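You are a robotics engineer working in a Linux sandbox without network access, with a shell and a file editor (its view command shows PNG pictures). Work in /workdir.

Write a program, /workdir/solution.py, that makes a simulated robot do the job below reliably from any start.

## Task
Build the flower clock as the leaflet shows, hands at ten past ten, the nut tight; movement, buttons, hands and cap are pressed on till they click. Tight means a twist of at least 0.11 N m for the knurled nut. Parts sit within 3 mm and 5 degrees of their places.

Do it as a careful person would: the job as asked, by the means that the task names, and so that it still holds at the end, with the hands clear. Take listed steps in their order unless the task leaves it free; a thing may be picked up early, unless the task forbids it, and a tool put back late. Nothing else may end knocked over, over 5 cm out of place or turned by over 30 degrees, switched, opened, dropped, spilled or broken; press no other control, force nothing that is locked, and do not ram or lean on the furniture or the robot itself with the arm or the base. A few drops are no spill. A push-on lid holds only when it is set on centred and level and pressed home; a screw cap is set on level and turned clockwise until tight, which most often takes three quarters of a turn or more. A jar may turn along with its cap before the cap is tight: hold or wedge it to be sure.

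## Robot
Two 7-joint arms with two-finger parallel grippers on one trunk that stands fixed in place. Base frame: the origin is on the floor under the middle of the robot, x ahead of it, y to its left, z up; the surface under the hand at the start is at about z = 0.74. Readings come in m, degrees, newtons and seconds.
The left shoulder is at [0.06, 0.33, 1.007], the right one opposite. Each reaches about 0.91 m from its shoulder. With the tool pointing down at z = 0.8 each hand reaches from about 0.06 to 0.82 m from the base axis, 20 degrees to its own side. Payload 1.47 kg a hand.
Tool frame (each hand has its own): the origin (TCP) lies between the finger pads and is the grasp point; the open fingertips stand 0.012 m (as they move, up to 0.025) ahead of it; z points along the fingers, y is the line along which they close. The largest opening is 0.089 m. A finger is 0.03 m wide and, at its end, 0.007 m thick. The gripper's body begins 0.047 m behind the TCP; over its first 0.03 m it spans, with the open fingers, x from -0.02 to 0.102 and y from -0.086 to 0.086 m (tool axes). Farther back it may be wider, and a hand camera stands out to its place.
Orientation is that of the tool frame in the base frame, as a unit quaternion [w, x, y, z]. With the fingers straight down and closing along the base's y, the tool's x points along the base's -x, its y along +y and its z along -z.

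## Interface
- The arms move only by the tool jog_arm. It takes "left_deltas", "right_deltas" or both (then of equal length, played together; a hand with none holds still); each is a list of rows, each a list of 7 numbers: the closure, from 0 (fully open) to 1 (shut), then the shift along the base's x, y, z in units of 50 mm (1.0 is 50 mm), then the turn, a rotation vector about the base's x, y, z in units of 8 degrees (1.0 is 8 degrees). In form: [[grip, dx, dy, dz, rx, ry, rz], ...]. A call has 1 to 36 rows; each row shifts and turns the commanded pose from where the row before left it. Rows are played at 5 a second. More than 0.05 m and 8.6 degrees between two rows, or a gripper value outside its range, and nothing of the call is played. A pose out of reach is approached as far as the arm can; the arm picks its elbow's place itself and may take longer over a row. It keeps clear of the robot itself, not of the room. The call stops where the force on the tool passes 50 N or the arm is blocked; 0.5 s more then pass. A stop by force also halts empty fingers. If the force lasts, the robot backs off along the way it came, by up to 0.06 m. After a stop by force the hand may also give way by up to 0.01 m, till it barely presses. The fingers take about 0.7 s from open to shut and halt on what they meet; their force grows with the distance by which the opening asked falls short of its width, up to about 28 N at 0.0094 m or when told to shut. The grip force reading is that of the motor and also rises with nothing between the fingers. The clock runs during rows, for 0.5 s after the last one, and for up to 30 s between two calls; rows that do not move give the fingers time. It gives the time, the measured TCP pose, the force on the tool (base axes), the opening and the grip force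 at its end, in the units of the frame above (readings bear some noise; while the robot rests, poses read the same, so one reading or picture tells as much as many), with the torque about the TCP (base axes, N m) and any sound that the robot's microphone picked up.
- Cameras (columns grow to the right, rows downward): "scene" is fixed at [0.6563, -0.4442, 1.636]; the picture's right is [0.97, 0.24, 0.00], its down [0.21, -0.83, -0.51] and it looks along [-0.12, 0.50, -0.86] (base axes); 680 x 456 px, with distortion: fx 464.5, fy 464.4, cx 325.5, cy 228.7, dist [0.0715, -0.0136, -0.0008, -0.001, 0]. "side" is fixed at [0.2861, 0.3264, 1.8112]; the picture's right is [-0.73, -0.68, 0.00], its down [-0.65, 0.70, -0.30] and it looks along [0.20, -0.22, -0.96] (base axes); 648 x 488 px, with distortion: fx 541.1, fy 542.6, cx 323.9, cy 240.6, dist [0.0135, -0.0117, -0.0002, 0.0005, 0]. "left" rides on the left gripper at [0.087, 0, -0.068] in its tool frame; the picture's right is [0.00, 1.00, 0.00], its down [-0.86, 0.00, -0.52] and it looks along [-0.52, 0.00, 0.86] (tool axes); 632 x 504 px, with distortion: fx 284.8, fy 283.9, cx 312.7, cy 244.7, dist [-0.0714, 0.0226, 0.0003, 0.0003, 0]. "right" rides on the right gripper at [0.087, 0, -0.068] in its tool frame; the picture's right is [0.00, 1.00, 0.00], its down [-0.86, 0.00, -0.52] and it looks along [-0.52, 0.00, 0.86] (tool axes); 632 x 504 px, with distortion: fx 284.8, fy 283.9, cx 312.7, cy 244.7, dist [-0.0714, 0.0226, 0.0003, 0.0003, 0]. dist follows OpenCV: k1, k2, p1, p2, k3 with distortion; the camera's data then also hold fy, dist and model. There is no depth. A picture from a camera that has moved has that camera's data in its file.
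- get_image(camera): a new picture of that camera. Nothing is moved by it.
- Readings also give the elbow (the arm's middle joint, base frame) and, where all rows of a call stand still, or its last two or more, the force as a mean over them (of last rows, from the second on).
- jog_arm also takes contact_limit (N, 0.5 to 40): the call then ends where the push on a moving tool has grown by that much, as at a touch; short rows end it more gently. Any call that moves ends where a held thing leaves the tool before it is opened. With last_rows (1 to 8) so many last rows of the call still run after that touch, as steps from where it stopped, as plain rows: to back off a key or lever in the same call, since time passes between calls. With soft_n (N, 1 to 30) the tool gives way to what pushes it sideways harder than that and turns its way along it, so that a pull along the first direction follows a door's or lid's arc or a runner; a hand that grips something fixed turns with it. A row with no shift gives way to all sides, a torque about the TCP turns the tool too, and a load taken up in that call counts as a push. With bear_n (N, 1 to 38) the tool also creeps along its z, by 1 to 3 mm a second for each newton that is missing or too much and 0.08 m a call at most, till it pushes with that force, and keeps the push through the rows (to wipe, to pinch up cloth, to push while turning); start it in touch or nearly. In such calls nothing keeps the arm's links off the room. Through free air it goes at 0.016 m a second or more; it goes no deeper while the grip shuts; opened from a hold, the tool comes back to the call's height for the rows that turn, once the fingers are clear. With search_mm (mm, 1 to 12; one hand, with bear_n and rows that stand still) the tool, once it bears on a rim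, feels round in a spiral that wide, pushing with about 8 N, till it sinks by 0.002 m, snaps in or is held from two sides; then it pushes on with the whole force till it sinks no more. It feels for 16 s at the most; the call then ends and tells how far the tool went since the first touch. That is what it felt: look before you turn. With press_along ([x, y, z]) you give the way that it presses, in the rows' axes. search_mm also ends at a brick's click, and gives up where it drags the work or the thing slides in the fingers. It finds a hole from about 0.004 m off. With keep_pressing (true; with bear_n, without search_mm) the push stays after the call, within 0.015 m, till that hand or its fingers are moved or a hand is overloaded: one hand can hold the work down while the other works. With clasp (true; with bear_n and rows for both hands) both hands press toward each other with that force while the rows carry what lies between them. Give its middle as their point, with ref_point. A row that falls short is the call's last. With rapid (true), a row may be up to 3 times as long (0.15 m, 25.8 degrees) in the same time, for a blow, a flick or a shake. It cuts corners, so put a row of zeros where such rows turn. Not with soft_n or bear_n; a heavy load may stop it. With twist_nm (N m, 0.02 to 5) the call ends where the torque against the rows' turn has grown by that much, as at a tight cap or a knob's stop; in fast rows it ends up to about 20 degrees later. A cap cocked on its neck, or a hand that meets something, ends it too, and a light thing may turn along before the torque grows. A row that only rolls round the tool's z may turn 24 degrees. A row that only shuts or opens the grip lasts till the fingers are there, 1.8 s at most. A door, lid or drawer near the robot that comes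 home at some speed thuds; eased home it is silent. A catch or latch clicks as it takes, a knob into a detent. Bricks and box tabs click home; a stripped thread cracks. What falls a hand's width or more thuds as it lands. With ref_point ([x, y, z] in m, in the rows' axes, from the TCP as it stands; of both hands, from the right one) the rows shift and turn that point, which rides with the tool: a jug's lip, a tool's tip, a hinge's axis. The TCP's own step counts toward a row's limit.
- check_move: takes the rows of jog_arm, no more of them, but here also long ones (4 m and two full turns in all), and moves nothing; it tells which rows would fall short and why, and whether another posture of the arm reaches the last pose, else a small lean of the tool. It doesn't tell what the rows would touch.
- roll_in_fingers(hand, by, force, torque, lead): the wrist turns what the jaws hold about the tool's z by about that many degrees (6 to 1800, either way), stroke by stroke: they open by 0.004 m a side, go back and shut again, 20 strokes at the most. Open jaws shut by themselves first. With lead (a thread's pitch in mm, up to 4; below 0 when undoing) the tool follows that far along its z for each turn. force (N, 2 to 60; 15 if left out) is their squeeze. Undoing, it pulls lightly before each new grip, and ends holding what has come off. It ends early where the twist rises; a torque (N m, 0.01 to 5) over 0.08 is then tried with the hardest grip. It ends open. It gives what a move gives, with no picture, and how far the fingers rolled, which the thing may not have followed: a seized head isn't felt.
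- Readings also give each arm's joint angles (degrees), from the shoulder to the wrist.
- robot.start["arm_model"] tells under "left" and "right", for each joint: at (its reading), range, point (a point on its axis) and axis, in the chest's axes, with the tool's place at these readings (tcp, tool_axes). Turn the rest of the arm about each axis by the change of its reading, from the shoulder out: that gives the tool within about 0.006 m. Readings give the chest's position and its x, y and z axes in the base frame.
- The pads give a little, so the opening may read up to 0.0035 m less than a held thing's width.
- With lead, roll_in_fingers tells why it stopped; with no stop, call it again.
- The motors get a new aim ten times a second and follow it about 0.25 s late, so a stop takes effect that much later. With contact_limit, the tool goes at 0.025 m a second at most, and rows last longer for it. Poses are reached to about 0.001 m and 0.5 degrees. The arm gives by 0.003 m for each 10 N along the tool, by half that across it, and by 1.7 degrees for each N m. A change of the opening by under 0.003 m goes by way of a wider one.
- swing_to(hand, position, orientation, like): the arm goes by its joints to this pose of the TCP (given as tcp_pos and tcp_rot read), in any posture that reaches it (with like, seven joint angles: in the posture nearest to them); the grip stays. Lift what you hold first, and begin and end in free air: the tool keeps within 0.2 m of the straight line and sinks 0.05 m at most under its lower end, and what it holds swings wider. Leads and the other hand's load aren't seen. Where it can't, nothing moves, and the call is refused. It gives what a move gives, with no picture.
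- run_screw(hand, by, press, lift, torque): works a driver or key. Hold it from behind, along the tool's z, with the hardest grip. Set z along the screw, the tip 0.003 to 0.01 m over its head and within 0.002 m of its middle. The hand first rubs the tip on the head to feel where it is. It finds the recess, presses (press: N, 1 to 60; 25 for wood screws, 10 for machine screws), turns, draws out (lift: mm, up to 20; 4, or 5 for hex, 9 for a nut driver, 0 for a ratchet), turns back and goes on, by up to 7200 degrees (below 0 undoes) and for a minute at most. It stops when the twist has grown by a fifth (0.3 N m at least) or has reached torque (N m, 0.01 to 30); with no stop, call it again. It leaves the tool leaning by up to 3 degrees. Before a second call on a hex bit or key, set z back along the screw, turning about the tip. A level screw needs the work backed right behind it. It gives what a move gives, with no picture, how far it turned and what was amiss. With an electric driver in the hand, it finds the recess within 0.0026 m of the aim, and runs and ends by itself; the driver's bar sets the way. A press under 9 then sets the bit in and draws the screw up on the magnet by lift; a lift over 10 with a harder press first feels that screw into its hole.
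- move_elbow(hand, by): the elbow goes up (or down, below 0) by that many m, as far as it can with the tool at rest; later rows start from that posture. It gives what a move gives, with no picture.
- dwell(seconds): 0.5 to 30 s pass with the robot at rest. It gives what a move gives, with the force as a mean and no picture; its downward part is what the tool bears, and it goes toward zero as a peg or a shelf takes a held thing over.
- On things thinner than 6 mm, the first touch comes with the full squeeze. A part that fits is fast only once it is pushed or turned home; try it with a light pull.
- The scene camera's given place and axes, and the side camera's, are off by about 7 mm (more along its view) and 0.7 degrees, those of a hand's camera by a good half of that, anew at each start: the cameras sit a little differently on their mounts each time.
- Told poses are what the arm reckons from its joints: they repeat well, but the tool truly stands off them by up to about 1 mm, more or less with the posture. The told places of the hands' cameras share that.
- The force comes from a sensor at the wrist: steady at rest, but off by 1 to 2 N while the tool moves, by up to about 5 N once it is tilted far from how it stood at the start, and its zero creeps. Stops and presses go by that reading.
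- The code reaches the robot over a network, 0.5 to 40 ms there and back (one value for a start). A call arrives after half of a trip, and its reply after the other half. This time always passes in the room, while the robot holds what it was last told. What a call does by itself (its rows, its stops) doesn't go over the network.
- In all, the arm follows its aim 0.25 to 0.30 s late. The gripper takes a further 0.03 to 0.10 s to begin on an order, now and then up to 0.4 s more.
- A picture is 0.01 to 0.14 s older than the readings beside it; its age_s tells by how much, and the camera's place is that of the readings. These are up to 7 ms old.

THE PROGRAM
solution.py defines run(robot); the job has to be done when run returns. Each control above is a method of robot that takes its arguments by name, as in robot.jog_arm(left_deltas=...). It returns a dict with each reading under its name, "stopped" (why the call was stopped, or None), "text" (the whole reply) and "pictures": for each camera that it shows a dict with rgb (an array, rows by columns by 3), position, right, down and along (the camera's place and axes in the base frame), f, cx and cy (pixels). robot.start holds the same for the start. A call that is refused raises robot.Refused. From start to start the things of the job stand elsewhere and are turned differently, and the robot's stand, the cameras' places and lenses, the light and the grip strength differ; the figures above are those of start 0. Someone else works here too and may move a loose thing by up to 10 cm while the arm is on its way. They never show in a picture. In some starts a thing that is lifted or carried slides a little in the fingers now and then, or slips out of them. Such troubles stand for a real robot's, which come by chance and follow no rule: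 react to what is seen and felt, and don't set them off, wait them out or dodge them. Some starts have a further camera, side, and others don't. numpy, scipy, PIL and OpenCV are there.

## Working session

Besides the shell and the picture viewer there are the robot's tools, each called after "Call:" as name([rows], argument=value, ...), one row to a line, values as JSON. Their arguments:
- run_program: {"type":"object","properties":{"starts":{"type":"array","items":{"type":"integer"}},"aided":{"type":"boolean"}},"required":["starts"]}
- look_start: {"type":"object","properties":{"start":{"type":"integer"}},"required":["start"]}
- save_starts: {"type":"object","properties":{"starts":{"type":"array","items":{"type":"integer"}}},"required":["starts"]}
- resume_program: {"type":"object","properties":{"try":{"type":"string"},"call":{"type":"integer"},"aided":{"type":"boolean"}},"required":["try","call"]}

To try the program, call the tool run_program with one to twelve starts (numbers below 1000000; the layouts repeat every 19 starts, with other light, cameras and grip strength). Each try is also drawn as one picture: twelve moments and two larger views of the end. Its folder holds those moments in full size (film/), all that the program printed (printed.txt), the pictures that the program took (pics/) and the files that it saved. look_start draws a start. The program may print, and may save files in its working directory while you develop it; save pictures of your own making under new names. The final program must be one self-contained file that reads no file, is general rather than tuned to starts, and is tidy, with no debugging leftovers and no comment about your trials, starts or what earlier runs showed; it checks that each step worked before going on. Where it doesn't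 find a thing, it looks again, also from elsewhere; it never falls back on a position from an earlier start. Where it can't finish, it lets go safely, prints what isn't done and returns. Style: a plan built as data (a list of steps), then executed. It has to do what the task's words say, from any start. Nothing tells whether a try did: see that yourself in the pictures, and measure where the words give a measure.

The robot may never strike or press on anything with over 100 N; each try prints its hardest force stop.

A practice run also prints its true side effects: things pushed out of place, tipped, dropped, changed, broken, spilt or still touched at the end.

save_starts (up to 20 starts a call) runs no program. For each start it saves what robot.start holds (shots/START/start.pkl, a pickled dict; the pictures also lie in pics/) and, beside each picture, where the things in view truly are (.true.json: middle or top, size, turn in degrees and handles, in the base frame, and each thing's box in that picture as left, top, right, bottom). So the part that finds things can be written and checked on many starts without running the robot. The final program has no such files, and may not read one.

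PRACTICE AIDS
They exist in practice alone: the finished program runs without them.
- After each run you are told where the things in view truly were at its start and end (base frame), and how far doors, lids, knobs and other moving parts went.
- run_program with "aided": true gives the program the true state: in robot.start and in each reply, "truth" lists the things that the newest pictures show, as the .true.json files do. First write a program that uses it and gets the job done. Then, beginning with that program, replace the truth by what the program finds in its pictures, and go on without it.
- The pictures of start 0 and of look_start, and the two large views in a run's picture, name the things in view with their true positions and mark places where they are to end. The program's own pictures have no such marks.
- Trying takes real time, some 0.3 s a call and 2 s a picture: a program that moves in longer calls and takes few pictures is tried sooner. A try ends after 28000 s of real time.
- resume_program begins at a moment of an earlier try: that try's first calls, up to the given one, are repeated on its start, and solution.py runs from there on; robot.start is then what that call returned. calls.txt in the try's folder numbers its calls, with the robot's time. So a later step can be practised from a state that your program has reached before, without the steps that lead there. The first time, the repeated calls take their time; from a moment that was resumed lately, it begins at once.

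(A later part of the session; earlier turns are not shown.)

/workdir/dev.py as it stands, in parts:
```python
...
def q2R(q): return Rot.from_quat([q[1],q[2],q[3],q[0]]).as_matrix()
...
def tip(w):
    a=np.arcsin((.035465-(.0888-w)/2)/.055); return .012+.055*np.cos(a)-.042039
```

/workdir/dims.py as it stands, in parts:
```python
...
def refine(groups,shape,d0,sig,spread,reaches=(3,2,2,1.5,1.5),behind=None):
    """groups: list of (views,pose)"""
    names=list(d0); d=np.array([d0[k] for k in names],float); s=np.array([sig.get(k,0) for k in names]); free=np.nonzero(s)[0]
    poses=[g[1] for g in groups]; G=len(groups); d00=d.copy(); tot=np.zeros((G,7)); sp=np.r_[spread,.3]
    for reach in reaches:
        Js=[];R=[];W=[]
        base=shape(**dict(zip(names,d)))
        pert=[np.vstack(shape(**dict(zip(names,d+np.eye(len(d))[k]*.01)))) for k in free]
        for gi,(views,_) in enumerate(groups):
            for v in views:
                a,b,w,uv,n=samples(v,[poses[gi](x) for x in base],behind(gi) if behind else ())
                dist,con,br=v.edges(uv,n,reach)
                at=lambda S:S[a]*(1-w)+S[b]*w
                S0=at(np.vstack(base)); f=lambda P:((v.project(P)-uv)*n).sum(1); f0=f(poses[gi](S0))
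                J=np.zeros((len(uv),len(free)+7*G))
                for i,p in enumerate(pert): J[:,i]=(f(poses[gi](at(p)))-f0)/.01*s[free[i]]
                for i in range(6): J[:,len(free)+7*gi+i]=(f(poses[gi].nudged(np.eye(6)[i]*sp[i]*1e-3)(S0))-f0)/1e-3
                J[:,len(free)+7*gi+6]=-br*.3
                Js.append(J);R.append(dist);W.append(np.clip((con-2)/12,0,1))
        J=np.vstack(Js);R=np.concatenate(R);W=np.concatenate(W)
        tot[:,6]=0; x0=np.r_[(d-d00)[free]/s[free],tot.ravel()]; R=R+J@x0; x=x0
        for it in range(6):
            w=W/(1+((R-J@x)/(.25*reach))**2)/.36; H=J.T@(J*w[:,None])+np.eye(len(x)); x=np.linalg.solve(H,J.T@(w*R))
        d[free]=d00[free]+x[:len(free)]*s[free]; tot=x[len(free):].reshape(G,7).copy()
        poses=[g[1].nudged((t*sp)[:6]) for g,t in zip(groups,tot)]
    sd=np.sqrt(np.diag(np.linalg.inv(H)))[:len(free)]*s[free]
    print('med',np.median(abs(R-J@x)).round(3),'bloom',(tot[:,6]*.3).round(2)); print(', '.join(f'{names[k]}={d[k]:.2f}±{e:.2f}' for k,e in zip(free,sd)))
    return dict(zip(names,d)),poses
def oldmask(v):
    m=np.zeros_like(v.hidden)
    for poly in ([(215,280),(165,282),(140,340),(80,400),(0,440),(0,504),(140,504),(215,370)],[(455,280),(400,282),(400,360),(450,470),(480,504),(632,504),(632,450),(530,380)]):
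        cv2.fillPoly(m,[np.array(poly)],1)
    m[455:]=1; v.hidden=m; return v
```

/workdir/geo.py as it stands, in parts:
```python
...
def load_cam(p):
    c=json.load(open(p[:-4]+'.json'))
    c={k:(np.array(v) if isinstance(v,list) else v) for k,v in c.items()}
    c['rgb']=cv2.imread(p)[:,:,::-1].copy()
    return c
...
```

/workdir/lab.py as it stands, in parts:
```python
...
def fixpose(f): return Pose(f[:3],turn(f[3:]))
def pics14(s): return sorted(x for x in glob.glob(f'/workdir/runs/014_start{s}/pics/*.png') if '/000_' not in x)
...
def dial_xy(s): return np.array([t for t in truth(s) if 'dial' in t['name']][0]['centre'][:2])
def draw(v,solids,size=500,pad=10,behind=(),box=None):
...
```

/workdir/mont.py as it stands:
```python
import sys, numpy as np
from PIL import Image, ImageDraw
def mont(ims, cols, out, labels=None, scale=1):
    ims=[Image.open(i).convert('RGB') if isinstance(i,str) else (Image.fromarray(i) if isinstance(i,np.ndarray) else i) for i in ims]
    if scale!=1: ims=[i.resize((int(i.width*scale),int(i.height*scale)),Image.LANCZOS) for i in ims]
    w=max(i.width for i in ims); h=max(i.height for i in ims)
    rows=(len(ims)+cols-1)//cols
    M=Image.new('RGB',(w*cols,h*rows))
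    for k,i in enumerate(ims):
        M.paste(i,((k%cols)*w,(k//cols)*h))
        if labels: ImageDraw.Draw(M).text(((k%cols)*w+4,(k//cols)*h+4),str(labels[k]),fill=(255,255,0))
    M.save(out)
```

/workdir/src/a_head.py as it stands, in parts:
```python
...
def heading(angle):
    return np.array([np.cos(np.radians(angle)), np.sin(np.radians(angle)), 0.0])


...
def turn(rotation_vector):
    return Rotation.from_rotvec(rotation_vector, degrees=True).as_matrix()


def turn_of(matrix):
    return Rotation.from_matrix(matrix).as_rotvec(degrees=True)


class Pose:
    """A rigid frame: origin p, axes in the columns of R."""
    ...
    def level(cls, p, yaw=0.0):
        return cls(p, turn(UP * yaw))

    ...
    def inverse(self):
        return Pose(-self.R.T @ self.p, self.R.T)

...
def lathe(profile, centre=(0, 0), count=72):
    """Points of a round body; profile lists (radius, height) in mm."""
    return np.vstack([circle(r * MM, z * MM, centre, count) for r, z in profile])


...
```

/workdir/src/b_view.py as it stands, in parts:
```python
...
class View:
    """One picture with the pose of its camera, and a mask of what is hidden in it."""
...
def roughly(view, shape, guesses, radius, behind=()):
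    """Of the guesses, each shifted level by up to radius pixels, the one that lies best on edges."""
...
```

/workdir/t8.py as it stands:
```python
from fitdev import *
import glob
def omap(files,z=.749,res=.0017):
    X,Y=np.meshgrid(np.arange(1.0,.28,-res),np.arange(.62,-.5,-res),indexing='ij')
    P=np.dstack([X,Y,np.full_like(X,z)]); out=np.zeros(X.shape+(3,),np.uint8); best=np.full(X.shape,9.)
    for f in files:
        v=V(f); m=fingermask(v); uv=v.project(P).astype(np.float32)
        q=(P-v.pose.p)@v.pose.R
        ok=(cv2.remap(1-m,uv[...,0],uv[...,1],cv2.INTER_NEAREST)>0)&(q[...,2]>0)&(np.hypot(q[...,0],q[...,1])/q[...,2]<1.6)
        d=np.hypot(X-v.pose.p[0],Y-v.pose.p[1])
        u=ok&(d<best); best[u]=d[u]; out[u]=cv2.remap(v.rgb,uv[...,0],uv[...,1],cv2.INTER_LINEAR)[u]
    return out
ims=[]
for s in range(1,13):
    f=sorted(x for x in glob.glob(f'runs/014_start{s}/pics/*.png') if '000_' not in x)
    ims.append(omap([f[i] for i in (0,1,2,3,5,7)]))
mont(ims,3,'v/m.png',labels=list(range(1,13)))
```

View /workdir/v/m.png

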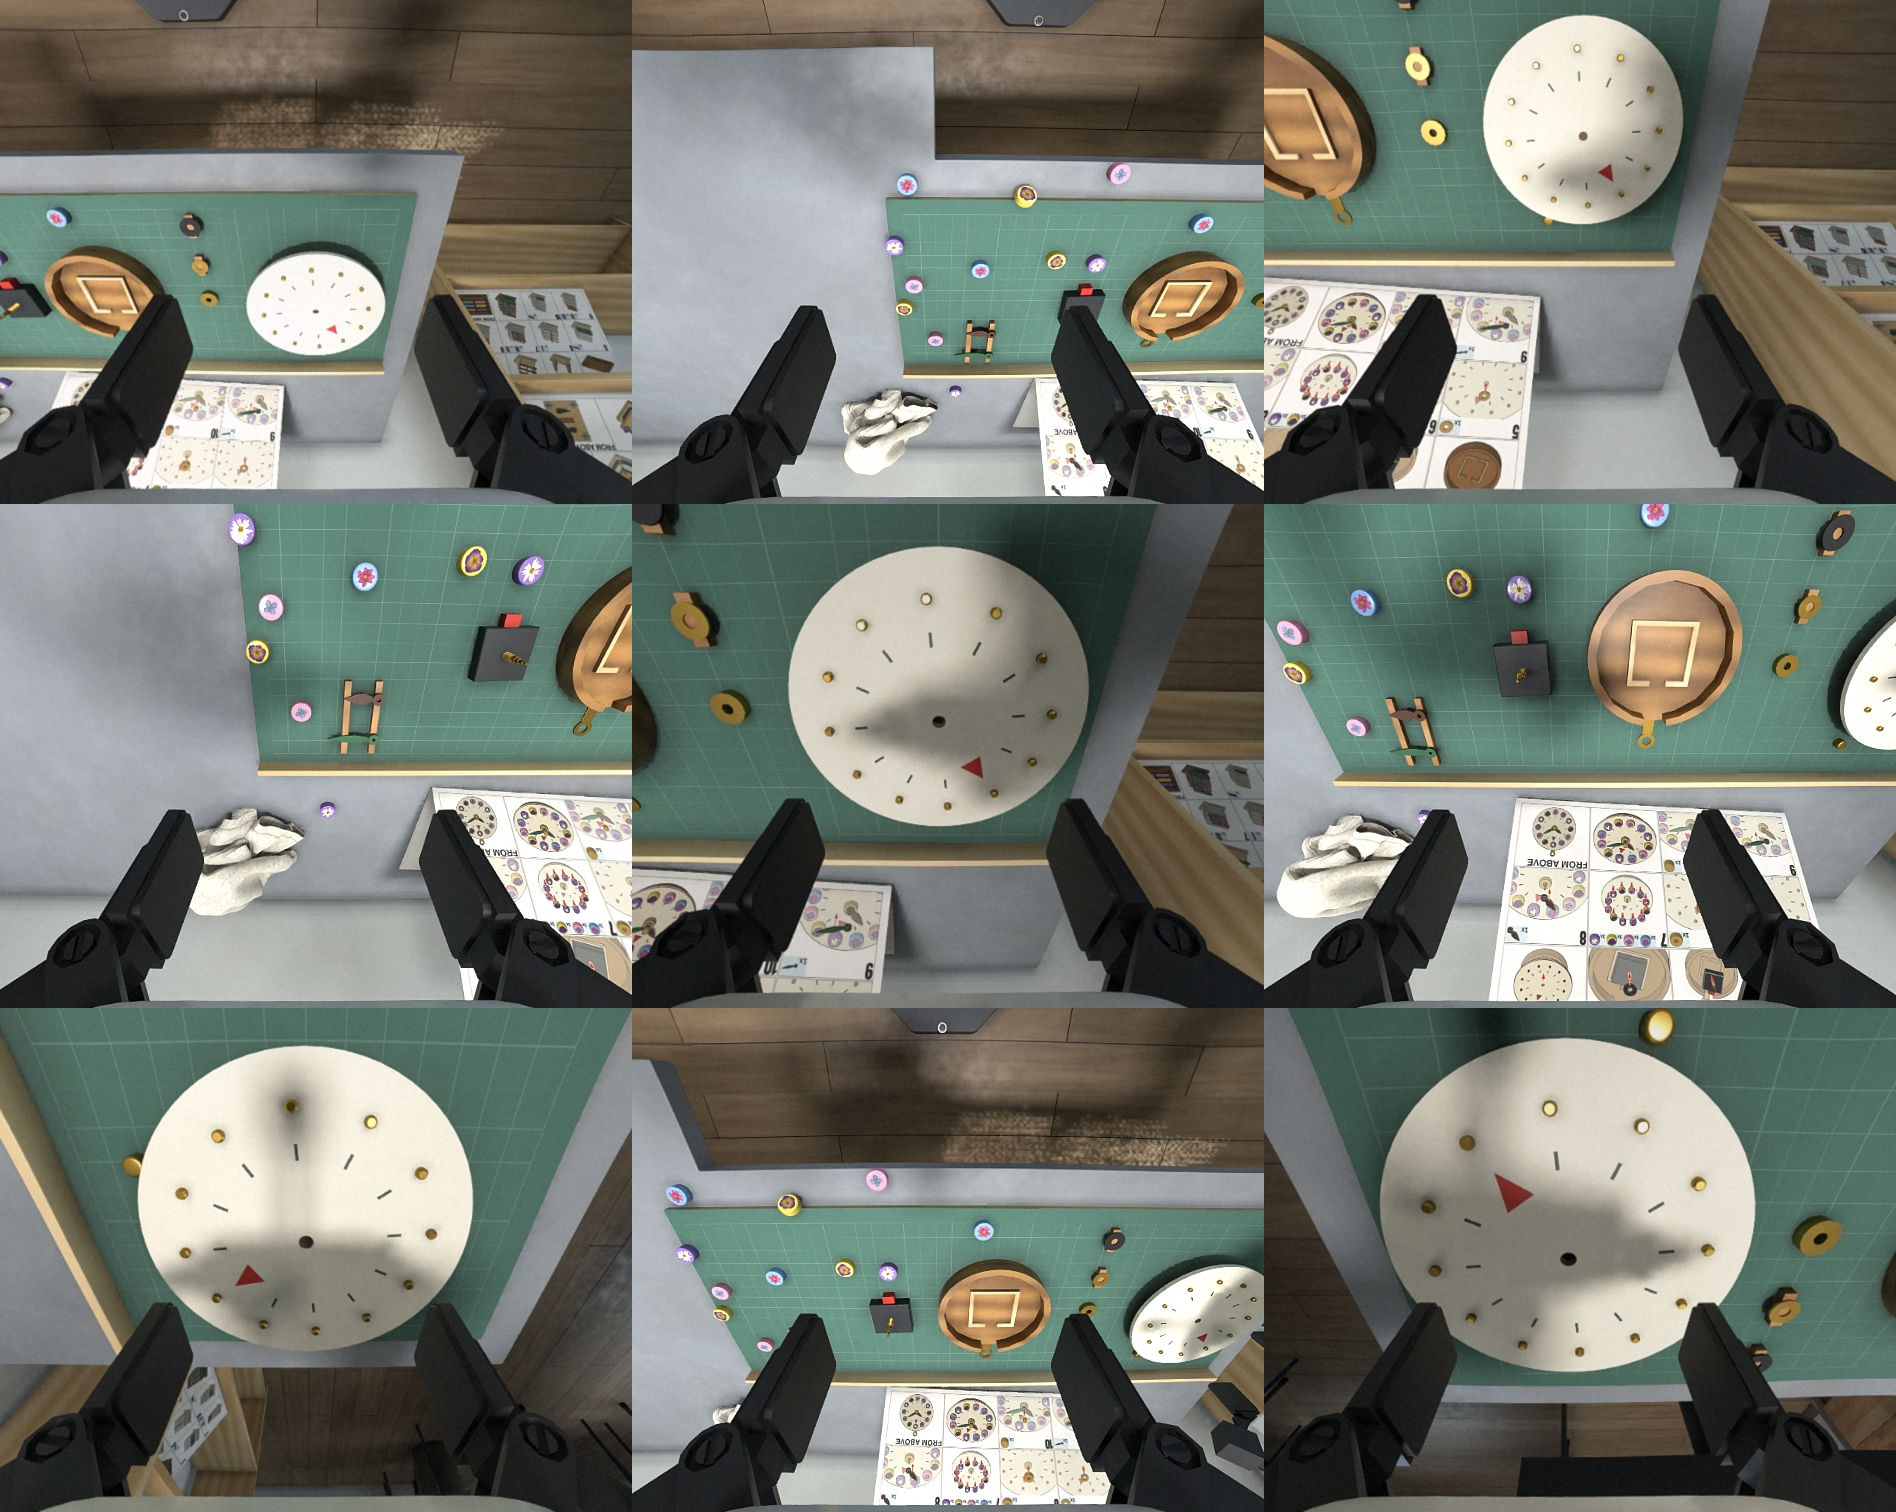

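```bash
cd /workdir && python -c "
from lab import *
def z(p,b,k=4,g=.45):
    im=load_cam(p)['rgb'][b[1]:b[3],b[0]:b[2]]
    im=(255*(im/255.)**g).astype(np.uint8)
    return cv2.resize(im,None,fx=k,fy=k,interpolation=cv2.INTER_CUBIC)
P=pics14(3)
mont([z(P[8],(0,270,240,504),3),z(P[13],(190,260,430,494),3),z(P[14],(190,260,430,494),3),z(P[10],(392,270,632,504),3)],2,'v/m.png')
"
```

```text
(no output)
```

View /workdir/v/m.png

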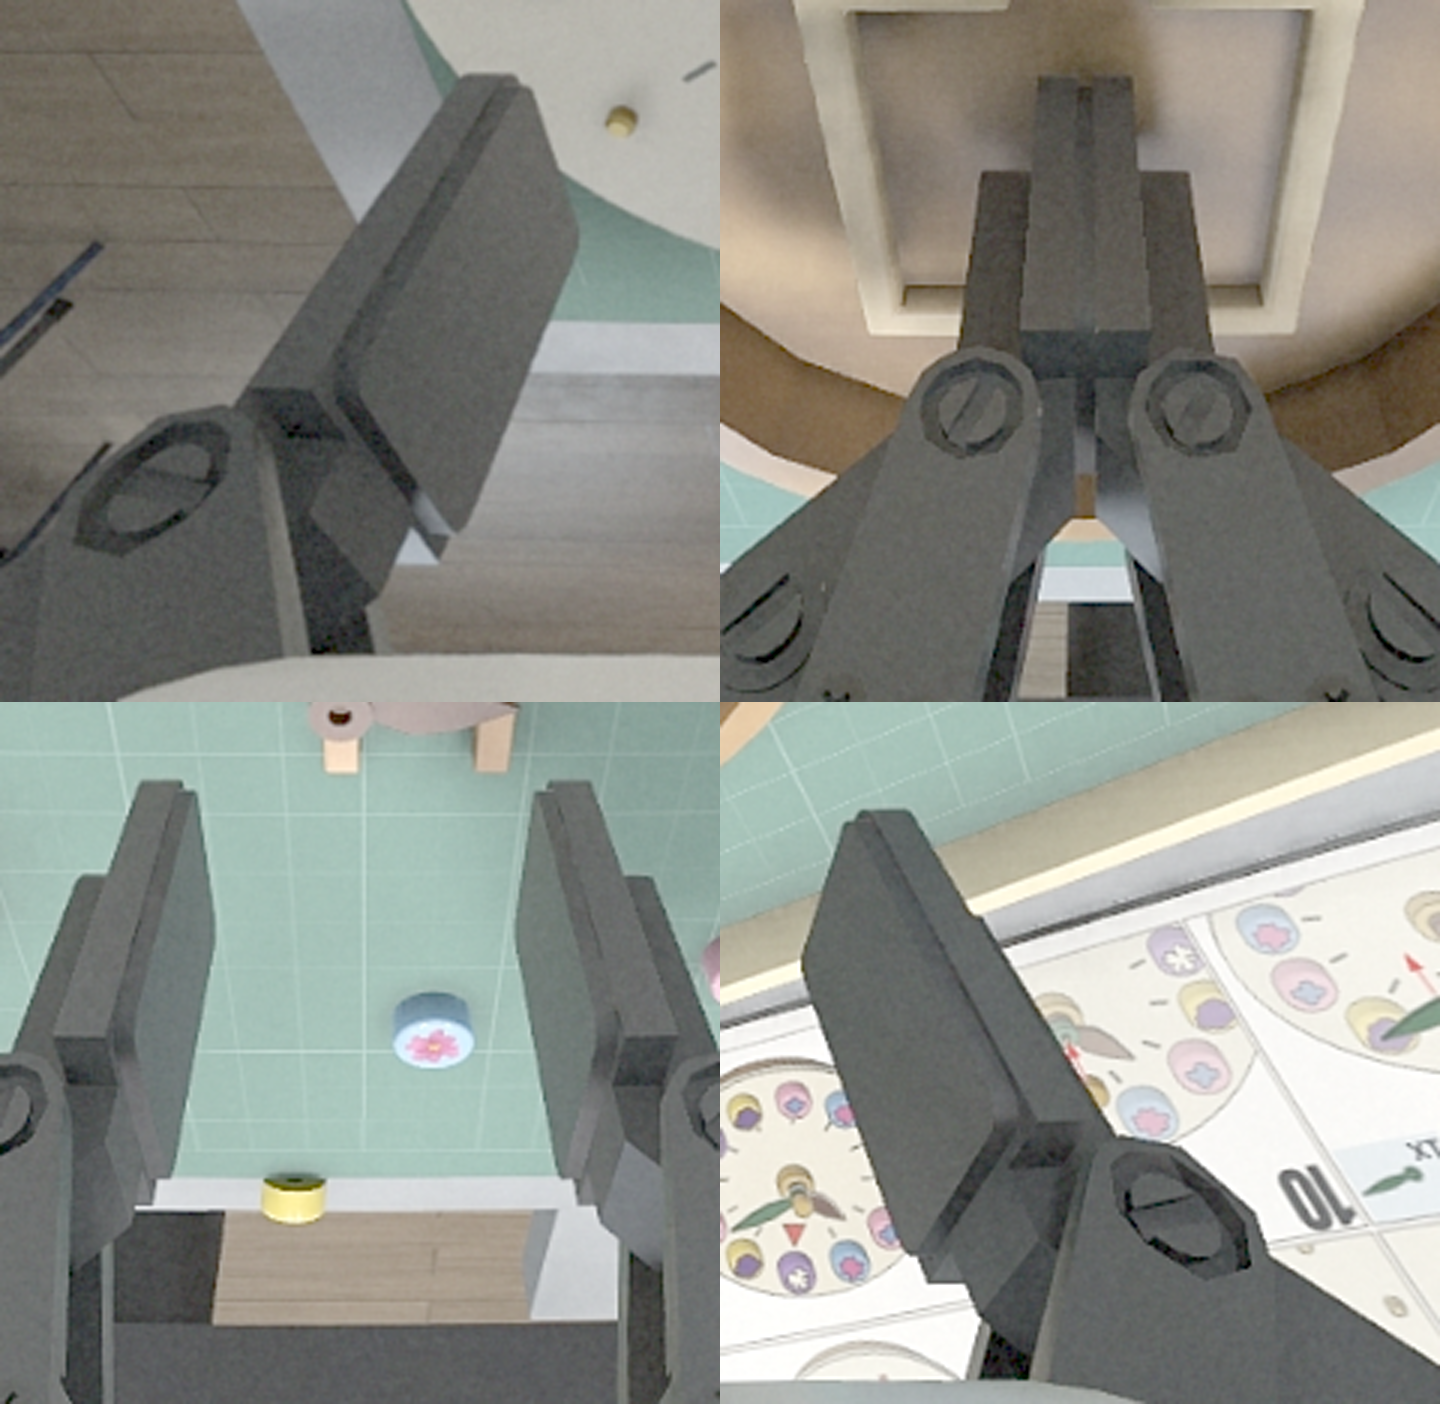

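```bash
cd /workdir && cat > src/c_parts.py <<'E'


# ---------------------------------------------------------------- the parts

def on_dial(hour, radius, z=0.0):
    """A point at an hour mark, in the dial's frame (x toward twelve, z up from the face)."""
    return heading(-30.0 * hour) * radius + UP * z


PEG_CIRCLE = 72 * MM
PEGS = [lathe([(3, 0), (3, 2.8), (2.1, 3.7)], on_dial(hour, PEG_CIRCLE), 16) for hour in range(12)]
DIAL_PRINT = [np.array([(56, 0, 0), (38, 8, 0), (38, -8, 0)]) * MM] + [
    Pose.level((0, 0, 0), 30 * hour)(box((47, 55), (-0.8, 0.8), (0,))) for hour in range(1, 12)]
DIAL_HOLE = lathe([(4.15, 0)], count=24)
DIAL_DISC = lathe([(95, 0), (95, -6.6)], count=144)
DIAL = PEGS + DIAL_PRINT + [DIAL_HOLE, DIAL_DISC]

CASE = [box((28.65, 33.85), (-9, 9), (12.7,)), box((-28.65, 28.65), (-28.65, 28.65), (12.7,)),
        box((-33.85, 33.85), (-33.85, 33.85), (12.7,)), box((66, 76.5), (-12.9, 12.9), (24.3,)),
        lathe([(70.1, 24.3)], count=16), lathe([(78, 0), (78, 24.3)], count=144),
        lathe([(6, 1.1)], (0.1102, 0), 24), lathe([(10.95, 1.1)], (0.1102, 0), 36), box((78, 99), (-6.7, 6.7), (1.1,))]
E
grep -n "56\|38" t8.py | head; cat > t10.py <<'E'
from dims import *
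from dev import q2R
for s in (1,2,3,4):
    log=pickle.load(open(f'runs/014_start{s}/log.pkl','rb')); P=pics14(s)
    print(s)
    for h in('left','right'):
        r=[]
        for (hh,cp,tp,tq,w),f in zip(log,P):
            if hh!=h: continue
            v=View(load_cam(f)); R=q2R(tq)
            r.append(np.r_[(np.array(cp)-np.array(tp)-R@[.0864,0,-.068])*1000, turn_of(R.T@v.told.R)])
        r=np.array(r); print(h,r.mean(0),r.std(0))
for s in range(1,13):
    out=[]
    for idx,shape,c,z,y in(((4,6,8),DIAL,dial_xy(s),.7795,35),((10,11,12),CASE,dial_xy(s)-[.01,.3],.749,0)):
        T=[]
        for i in idx:
            v=oldmask(View(load_cam(pics14(s)[i])))
            g,sc=roughly(v,shape,[Pose.level((*c,z+dz),y) for dz in (-.006,-.002,.002,.006)],25)
            f=Fit([v],shape,g,[.005]*3+[1,1,2],reaches=(8,6,4,3,2,1.5))
            n=v.camera.R.T@f.pose.R[:,2]-v.camera.R.T@UP; T.append(np.r_[np.degrees(n[:2]),f.pose.yaw,f.pose.p[2]*1000,f.support])
        T=np.array(T); out.append(f'{T.mean(0).round(2)} sd {T.std(0)[:4].round(2)}')
    print(s,*out)
E
python t10.py
```

```text
1
left [  0.9072  -0.9284   0.0661 -24.402  -24.4083  87.5973] [0.1634 0.0795 0.1188 0.0312 0.0346 0.0448]
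right [ -1.1724   0.1698   0.2984 -24.3954 -24.3938  87.5942] [0.1749 0.2372 0.1337 0.0448 0.0336 0.0341]
2
left [  1.4172   0.5537   0.1882 -24.4117 -24.4301  87.5676] [0.0712 0.2432 0.122  0.0528 0.0781 0.0609]
right [ -0.7437  -1.191    0.5072 -24.4014 -24.3955  87.5754] [0.1459 0.2109 0.2355 0.0799 0.0622 0.0434]
3
left [  1.1217   1.0511   0.163  -24.3829 -24.3869  87.6109] [0.1525 0.2008 0.289  0.046  0.0203 0.054 ]
right [ -0.2037  -1.4881   0.5685 -24.3799 -24.4008  87.62  ] [0.2237 0.1668 0.154  0.0289 0.0356 0.0389]
4
left [  0.3751  -1.3529   0.1545 -24.4004 -24.3965  87.6235] [0.185  0.1527 0.2006 0.0629 0.07   0.0432]
right [ -0.924    0.8945   0.3708 -24.3921 -24.3903  87.6055] [0.1842 0.1353 0.1137 0.0528 0.0546 0.0419]
1 [ -0.33   0.21  34.82 776.05   1.  ] sd [0.   0.02 0.03 0.07] [  0.05   0.01  -0.18 744.44   0.87] sd [0.06 0.02 0.02 0.06]
2 [ -0.08  -0.06  35.39 784.24   1.  ] sd [0.08 0.09 0.01 0.11] [ -0.3    0.16   0.35 742.92   0.86] sd [0.01 0.07 0.03 0.1 ]
3 [  0.38   0.43  34.61 782.66   0.99] sd [0.03 0.02 0.02 0.13] [  0.17   0.08  -0.22 753.43   0.87] sd [0.04 0.04 0.01 0.09]
4 [  0.22  -0.32  34.67 777.22   1.  ] sd [0.01 0.06 0.01 0.05] [ -0.1    0.12  -0.3  745.35   0.87] sd [0.09 0.07 0.04 0.03]
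5 [  0.14   0.19  35.18 777.37   0.99] sd [0.01 0.04 0.04 0.09] [  0.51  -0.2   -0.14 744.21   0.87] sd [0.05 0.04 0.02 0.16]
6 [  0.46   0.16  35.13 779.51   0.99] sd [0.14 0.03 0.03 0.14] [  0.12  -0.04  -0.36 751.91   0.87] sd [0.09 0.09 0.03 0.22]
7 [  0.05   0.33  34.83 781.49   1.  ] sd [0.12 0.14 0.01 0.15] [ -0.1   -0.23   0.26 749.53   0.87] sd [0.03 0.1  0.03 0.11]
8 [ -0.14   0.37  34.35 776.3    0.99] sd [0.03 0.05 0.01 0.05] [  0.14  -0.25  -0.39 751.74   0.88] sd [0.12 0.14 0.05 0.4 ]
9 [ -0.3   -0.09  34.86 783.04   1.  ] sd [0.04 0.03 0.01 0.05] [  0.21   0.23  -0.12 752.03   0.92] sd [0.14 0.06 0.03 0.37]
10 [ -0.18   0.18  34.84 779.66   0.98] sd [0.03 0.06 0.01 0.1 ] [ -0.46  -0.1   -0.23 744.59   0.87] sd [0.13 0.16 0.02 0.19]
11 [  0.25   0.07  35.05 779.46   1.  ] sd [0.1  0.05 0.01 0.21] [ -0.     0.12  -0.45 742.03   0.89] sd [0.09 0.03 0.08 0.27]
12 [ -0.07   0.23  35.06 772.95   1.  ] sd [0.05 0.04 0.01 0.13] [  0.07  -0.21   0.02 750.2    0.89] sd [0.02 0.05 0.03 0.28]
```

```bash
cd /workdir && cat > t11.py <<'E'
from dims import *
from dev import tip
import inspect
a=np.radians(31.12); MOUNT=Pose((.087,0,-.068),np.array([[0,1,0],[-np.cos(a),0,-np.sin(a)],[-np.sin(a),0,np.cos(a)]]).T)
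def slab(hx,y0,y1,z0,z1,r):
    t=np.radians([0,22.5,45,67.5,90]); P=[]
    for sx in(1,-1):
        for y in(y0,y1):
            P+=[(sx*(hx-r+r*np.cos(k)),y,z1-r+r*np.sin(k)) for k in t]+[(sx*(hx-r+r*np.cos(k)),y,z0+r-r*np.sin(k)) for k in t]
    return np.array(P)*MM
def fingers(w,px=14.5,p0=0,pt=1.5,pe=1.3,pl=39,pr=2.5,fx=16,ft=6,fl=40,fr=3,rx=7,ry=13,rz=16,rs=0):
    out=[]
    for sy in(1,-1):
        for s in(slab(px,p0,pt,-pl,-pe,pr),slab(fx,pt,ft,-fl,0,fr),np.vstack([box((-rx,rx),(ft,ry),(-rz,)),box((-rx,rx),(ft,ry+rs),(-45,))])):
            out.append((s+[0,w/2,tip(w)])*[1,sy,1])
    return out
d0={k:p.default for k,p in inspect.signature(fingers).parameters.items() if k!='w'}
def views(s,h):
    log=pickle.load(open(f'runs/014_start{s}/log.pkl','rb')); P=pics14(s); V=[]
    for i in ((4,6,8,9) if h=='left' else (10,11,12,13,14)):
        v=View(load_cam(P[i])); v.camera=MOUNT; v.w=max(log[i][4],0); v.hidden[372:]=1; V.append(v)
    return V
if __name__=='__main__':
    V=views(3,'right'); print([v.w for v in V])
    g,sc=roughly(V[0],fingers(V[0].w),[Pose((0,0,z)) for z in np.arange(-8,9,2)*MM],20); print(g.p,sc)
    f=Fit(V[:3],fingers(V[0].w),g,[.005]*3+[.3]*3); print(f.pose.p,turn_of(f.pose.R),f.support)
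    mont([draw(v,[f.pose(x) for x in fingers(v.w)],900,box=b) for v,b in zip(V[1:],[(100,280,240,380),(400,280,540,380),(245,270,385,370),(215,270,415,380)])],2,'v/m.png')
E
python t11.py
```

```text
[0.0887, 0.0887, 0.0887, 0.0, 0.044]
[ 0.0034 -0.0007 -0.006 ] 0.5440613627433777
[ 0.0022 -0.0005 -0.0039] [ 0.2125 -2.1479  0.0626] 0.6897810218978102
```

View /workdir/v/m.png

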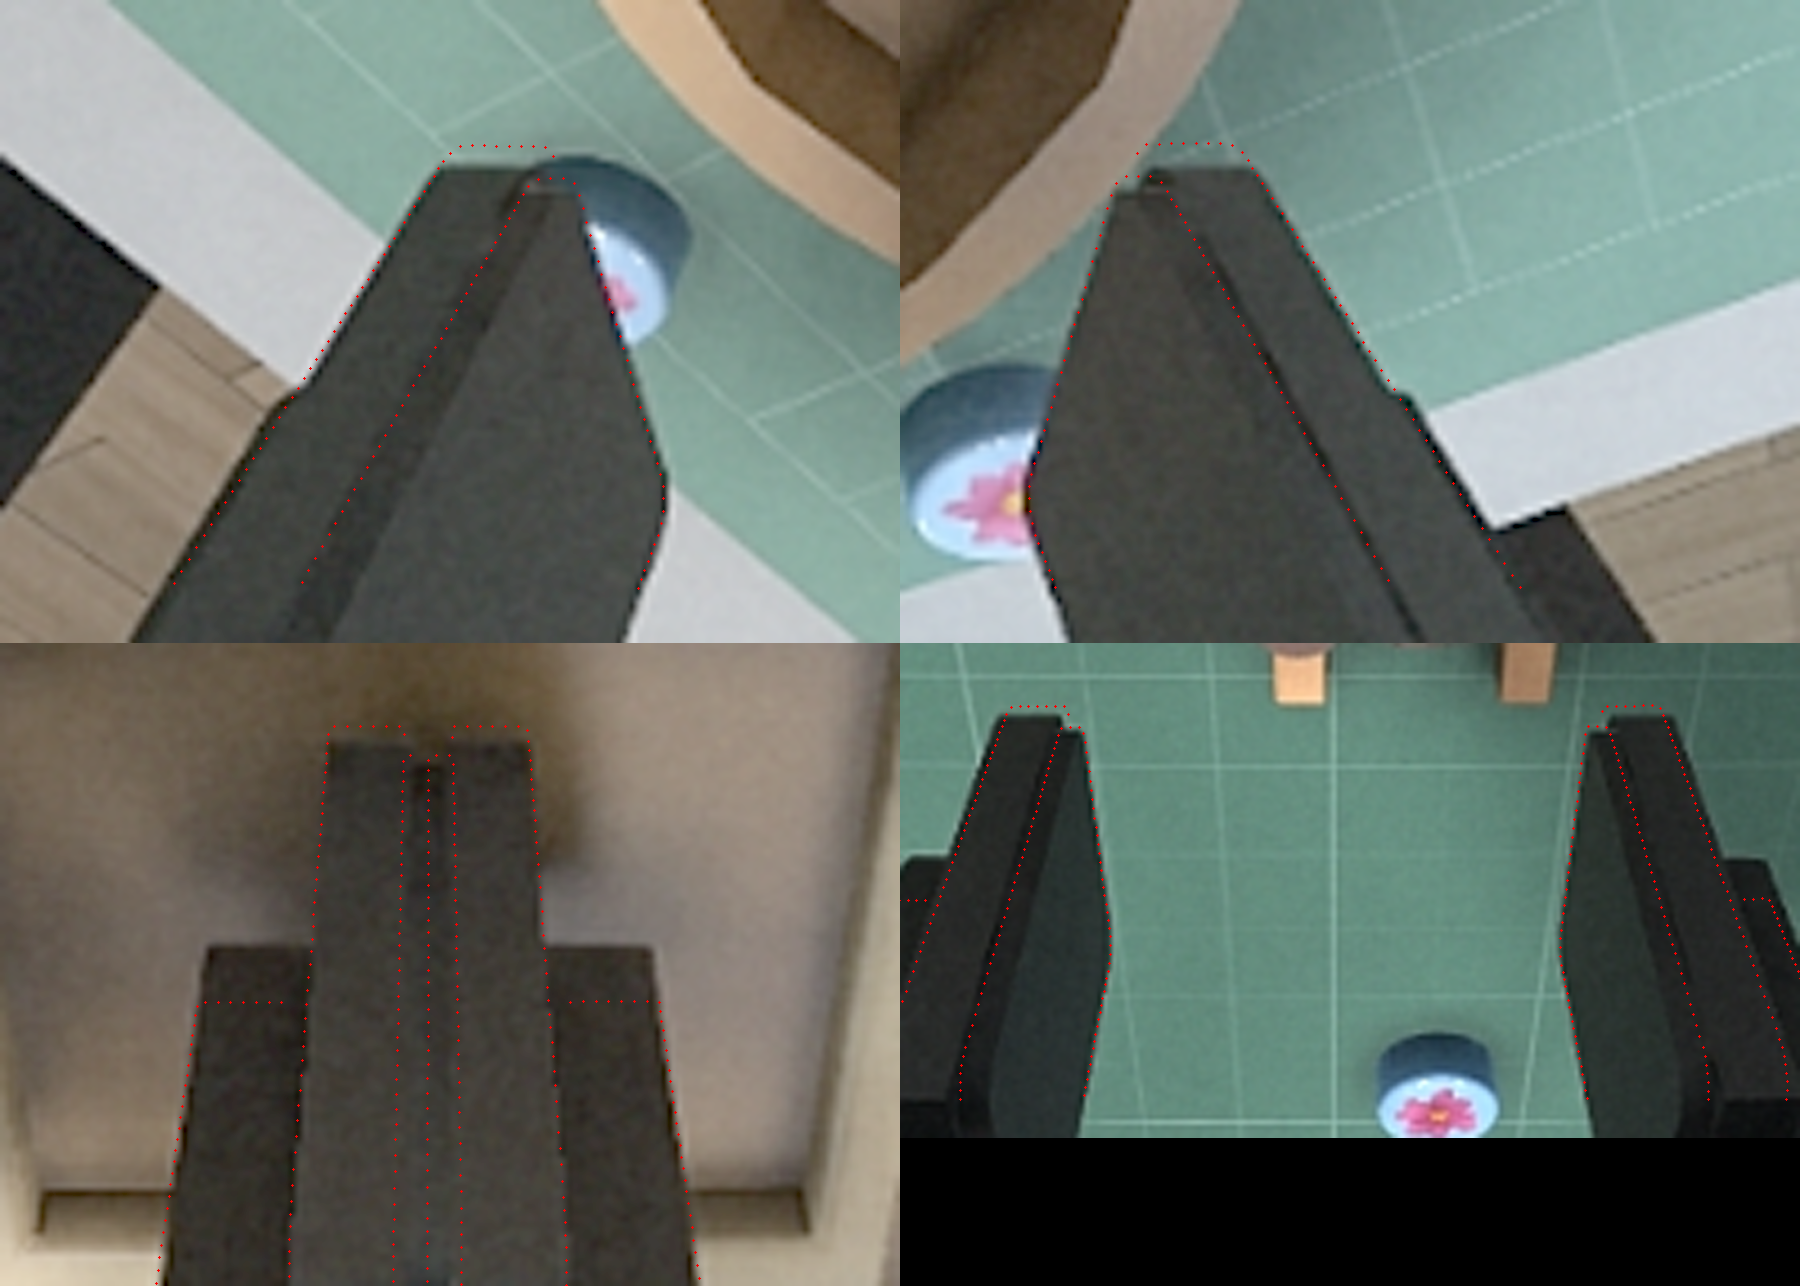

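```bash
cd /workdir && cat > t12.py <<'E'
from t11 import *
from scipy.optimize import least_squares
C={}
for s in range(1,13):
    for h,idx,shape,c,z,y in(('left',(4,6,8),DIAL,dial_xy(s),.7795,35),('right',(10,11,12),CASE,dial_xy(s)-[.01,.3],.749,0)):
        if s==9 and h=='right': continue
        M=[]
        for i in idx:
            v=oldmask(View(load_cam(pics14(s)[i])))
            g,sc=roughly(v,shape,[Pose.level((*c,z+dz),y) for dz in (-.006,-.002,.002,.006)],25)
            f=Fit([v],shape,g,[.005]*3+[1,1,2],reaches=(8,6,4,3,2,1.5)); M.append((v.told,v.told.inverse()*f.pose))
        def res(x):
            r=[]
            for t,m in M:
                p=t*fixpose(x[:6])*m; r+=[(p.p-[*x[6:8],z])/.0003,turn_of(p.R@turn(UP*y).T)/.06]
            return np.concatenate(r)
        o=least_squares(res,np.r_[np.zeros(6),c],x_scale=[1e-3]*3+[.1]*3+[1e-3]*2)
        C[s,h]=o.x[:6]; print(s,h,(o.x[:3]*1000).round(1),o.x[3:6].round(2),((o.x[6:]-c)*1000).round(1),'rms',np.sqrt((o.fun**2).mean()).round(2))
pickle.dump(C,open('v/corr14.pkl','wb'))
E
python t12.py
python - <<'E'
import re
s=open('/workdir/dims.py').read()
s=s.replace("""        base=shape(**dict(zip(names,d)))
        pert=[np.vstack(shape(**dict(zip(names,d+np.eye(len(d))[k]*.01)))) for k in free]
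        for gi,(views,_) in enumerate(groups):
            for v in views:
""","""        for gi,(views,_) in enumerate(groups):
            for v in views:
                ex=getattr(v,'args',())
                base=shape(*ex,**dict(zip(names,d)))
                pert=[np.vstack(shape(*ex,**dict(zip(names,d+np.eye(len(d))[k]*.01)))) for k in free]
""")
open('/workdir/dims.py','w').write(s)
E
cat > t13.py <<'E'
from t11 import *
C=pickle.load(open('v/corr14.pkl','rb')); G=[]
for (s,h),x in C.items():
    V=views(s,h)
    for v in V: v.camera=MOUNT*fixpose(x); v.args=(v.w,)
    G.append((V,Pose()))
d0.update(rz=13)
d,poses=refine(G,fingers,d0,dict(px=1,p0=.5,pt=.5,pe=1,pr=1,fx=1,ft=1,fr=1,rx=2,ry=2,rz=3,rs=3),[.0007]*3+[.07]*3,reaches=(4,3,2,1.5))
X=np.array([np.r_[p.p*1000,turn_of(p.R)] for p in poses]); print(X.round(2)); L=np.array([k[1]=='left' for k in C]); print(X[L].mean(0),X[L].std(0),X[~L].mean(0),X[~L].std(0))
pickle.dump(d,open('v/fing.pkl','wb'))
V=G[5][0]
mont([draw(v,[poses[5](x) for x in fingers(v.w,**d)],700,box=b) for v,b in zip(V[1:],[(100,280,240,380),(400,280,540,380),(245,270,385,370),(215,270,415,380)])],2,'v/m.png')
E
python t13.py
```

```text
1 left [-1.4 -0.9 -4.1] [-0.25 -0.19 -0.33] [ 0.6 -0.3] rms 0.3
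1 right [ 1.2  1.  -4.7] [-0.02  0.14 -0.13] [-1.3 -0.1] rms 0.51
2 left [ 3.4 -2.   4.2] [ 0.07 -0.27  0.29] [ 1.6 -0.1] rms 0.96
2 right [-1.   1.7 -5.7] [-0.19 -0.44  0.15] [-0.6 -1.4] rms 0.63
3 left [2.8 2.4 6. ] [-0.51  0.53 -0.13] [0.7 1.2] rms 0.35
3 right [ 0.3 -2.2  4. ] [-0.09  0.26 -0.1 ] [-0.2 -1.3] rms 0.47
4 left [-2.6  0.8 -2.8] [ 0.37  0.36 -0.17] [ 0.4 -0.7] rms 0.47
4 right [-1.   0.9 -3.5] [-0.15  0.07 -0.3 ] [-0.2  0.7] rms 0.89
5 left [ 0.7  0.4 -1.9] [-0.22  0.02  0.22] [1.  1.3] rms 0.51
5 right [ 2.3 -1.4 -6.9] [0.23 0.51 0.14] [-0.1 -1.2] rms 0.65
6 left [-3.9  5.5  3.7] [-0.18  0.32  0.34] [-0.2  1.4] rms 1.01
6 right [ 3.7 -1.   2.7] [ 0.04  0.29 -0.25] [ 0.8 -0.5] rms 1.02
7 left [-1.8 -4.3  0.4] [-0.39  0.13 -0.12] [-0.3  0.4] rms 1.42
7 right [ 2.5 -1.2 -0.6] [ 0.27 -0.22  0.17] [0.9 0.2] rms 0.85
8 left [ 0.4  0.6 -2.6] [-0.44  0.22 -0.63] [-0.1  1.6] rms 0.49
8 right [-3.  -0.4  2.4] [ 0.29  0.32 -0.26] [ 0.4 -1.4] rms 1.55
9 left [-2.8  2.   5.2] [ 0.1  -0.19 -0.27] [ 0.4 -1.1] rms 0.35
10 left [ 2.7 -1.1 -0.1] [-0.22 -0.07 -0.23] [-0.4  0. ] rms 0.62
10 right [ 0.1  1.2 -4.6] [ 0.11 -0.27 -0.43] [ 1.  -0.6] rms 1.61
11 left [2.8 4.  2.5] [-0.09  0.19  0.17] [-1.4 -1.6] rms 0.87
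11 right [ 1.9  0.8 -7. ] [-0.15  0.23 -0.39] [0.3 0.5] rms 0.87
12 left [-2.7 -0.8 -7.7] [-0.27 -0.09  0.01] [-2.   0.5] rms 0.48
12 right [ 2.3 -0.8  0.2] [0.23 0.05 0.05] [1.  1.2] rms 0.77
med 0.176 bloom [ 0.06  0.06 -0.06  0.05  0.07  0.    0.04  0.02  0.12  0.07  0.23  0.07 -0.04  0.01  0.03  0.03  0.07  0.12  0.07 -0.03  0.01 -0.02  0.07]
px=14.63±0.02, p0=0.09±0.02, pt=0.07±0.02, pe=-0.34±0.06, pr=2.88±0.06, fx=17.19±0.03, ft=6.08±0.01, fr=3.89±0.09, rx=9.46±0.04, ry=12.73±0.02, rz=14.28±0.09, rs=0.17±0.03
[[ 0.62  0.06 -1.85  0.05 -0.01 -0.01]
 [ 0.49  0.13 -0.96  0.01  0.03  0.03]
 [ 0.67  0.08 -1.51  0.08 -0.09 -0.09]
 [ 0.57  0.1  -0.94  0.06  0.02 -0.01]
 [ 0.78  0.22 -2.08  0.04 -0.09  0.  ]
 [ 0.73  0.27 -0.51  0.04 -0.01  0.01]
 [ 0.52 -0.04 -1.59  0.03 -0.03  0.03]
 [ 0.72  0.04 -0.26 -0.04  0.02  0.08]
 [ 0.79  0.13 -2.05  0.03  0.01  0.02]
 [ 0.79 -0.09 -0.79  0.03  0.02 -0.01]
 [-0.15 -0.08 -1.6   0.05 -0.03  0.02]
 [ 0.79  0.2  -0.54 -0.   -0.04  0.04]
 [ 0.52 -0.17 -1.34  0.05 -0.04 -0.08]
 [ 0.57 -0.   -1.17  0.07 -0.02  0.13]
 [ 0.46  0.1  -1.77  0.1  -0.01  0.03]
 [ 0.69  0.09 -1.16 -0.08 -0.04 -0.07]
 [ 0.13 -0.15 -1.42  0.09 -0.04  0.07]
 [ 0.57 -0.13 -1.01  0.03 -0.06 -0.04]
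 [ 0.51 -0.17 -1.18  0.01  0.02 -0.08]
 [ 0.87  0.13 -1.83  0.02 -0.16 -0.02]
 [ 0.61  0.24 -0.94  0.03 -0.01  0.02]
 [ 0.63  0.27 -1.73  0.04 -0.06  0.05]
 [ 0.19  0.19 -0.49  0.03 -0.    0.05]]
[ 0.5332  0.0355 -1.6486  0.0492 -0.0516 -0.0012] [0.2766 0.1404 0.2919 0.0247 0.0431 0.0459] [ 0.6057  0.0915 -0.8109  0.0153 -0.0022  0.0176] [0.1658 0.1317 0.301  0.041  0.0245 0.0572]
```

```bash
cd /workdir && sed -i 's/12\.7,/13.4,/g; s/24\.3/25/g; s/(6, 1\.1)/(6, 1.8)/; s/(10\.95, 1\.1)/(10.95, 1.8)/; s/(1\.1,)/(1.8,)/' src/c_parts.py && sed -i 's/Pose((.087,0,-.068)/Pose((.0864,0,-.068)/; s/rz=16,rs=0):/rz=16,rs=0,tz=-1.2):/; s/s+\[0,w\/2,tip(w)\]/s+[0,w\/2,tip(w)+tz*MM]/' t11.py && python t12.py >/dev/null && sed -i 's/d0.update(rz=13)/d0.update(rz=14.5,rx=9.4,ry=12.7,pe=1.2,fx=16,tz=-.6)/; s/pt=.5,/pt=.05,tz=1,/; s/\[.0007\]\*3/[.0003]*3/; s/reaches=(4,3,2,1.5)/reaches=(2,2,1.5,1.5)/; s/print(X.round(2)); //' t13.py && python t13.py
```

```text
med 0.196 bloom [-0.01  0.04 -0.02  0.05  0.08  0.02  0.02  0.01  0.03  0.07  0.2   0.05 -0.01  0.01 -0.01  0.02  0.03  0.01  0.05 -0.   -0.   -0.05  0.01]
px=14.85±0.02, p0=0.05±0.02, pt=1.72±0.02, pe=-0.32±0.06, pr=3.47±0.06, fx=16.87±0.03, ft=6.07±0.01, fr=3.73±0.08, rx=9.13±0.03, ry=12.71±0.02, rz=11.74±0.07, rs=0.19±0.02, tz=-1.67±0.08
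[ 0.2343  0.0386 -0.0509  0.0568 -0.0579  0.0008] [0.2832 0.1431 0.2855 0.0282 0.045  0.0382] [ 0.32    0.0759  0.0473  0.015  -0.0071  0.0182] [0.1671 0.1267 0.3192 0.0433 0.0272 0.0619]
```

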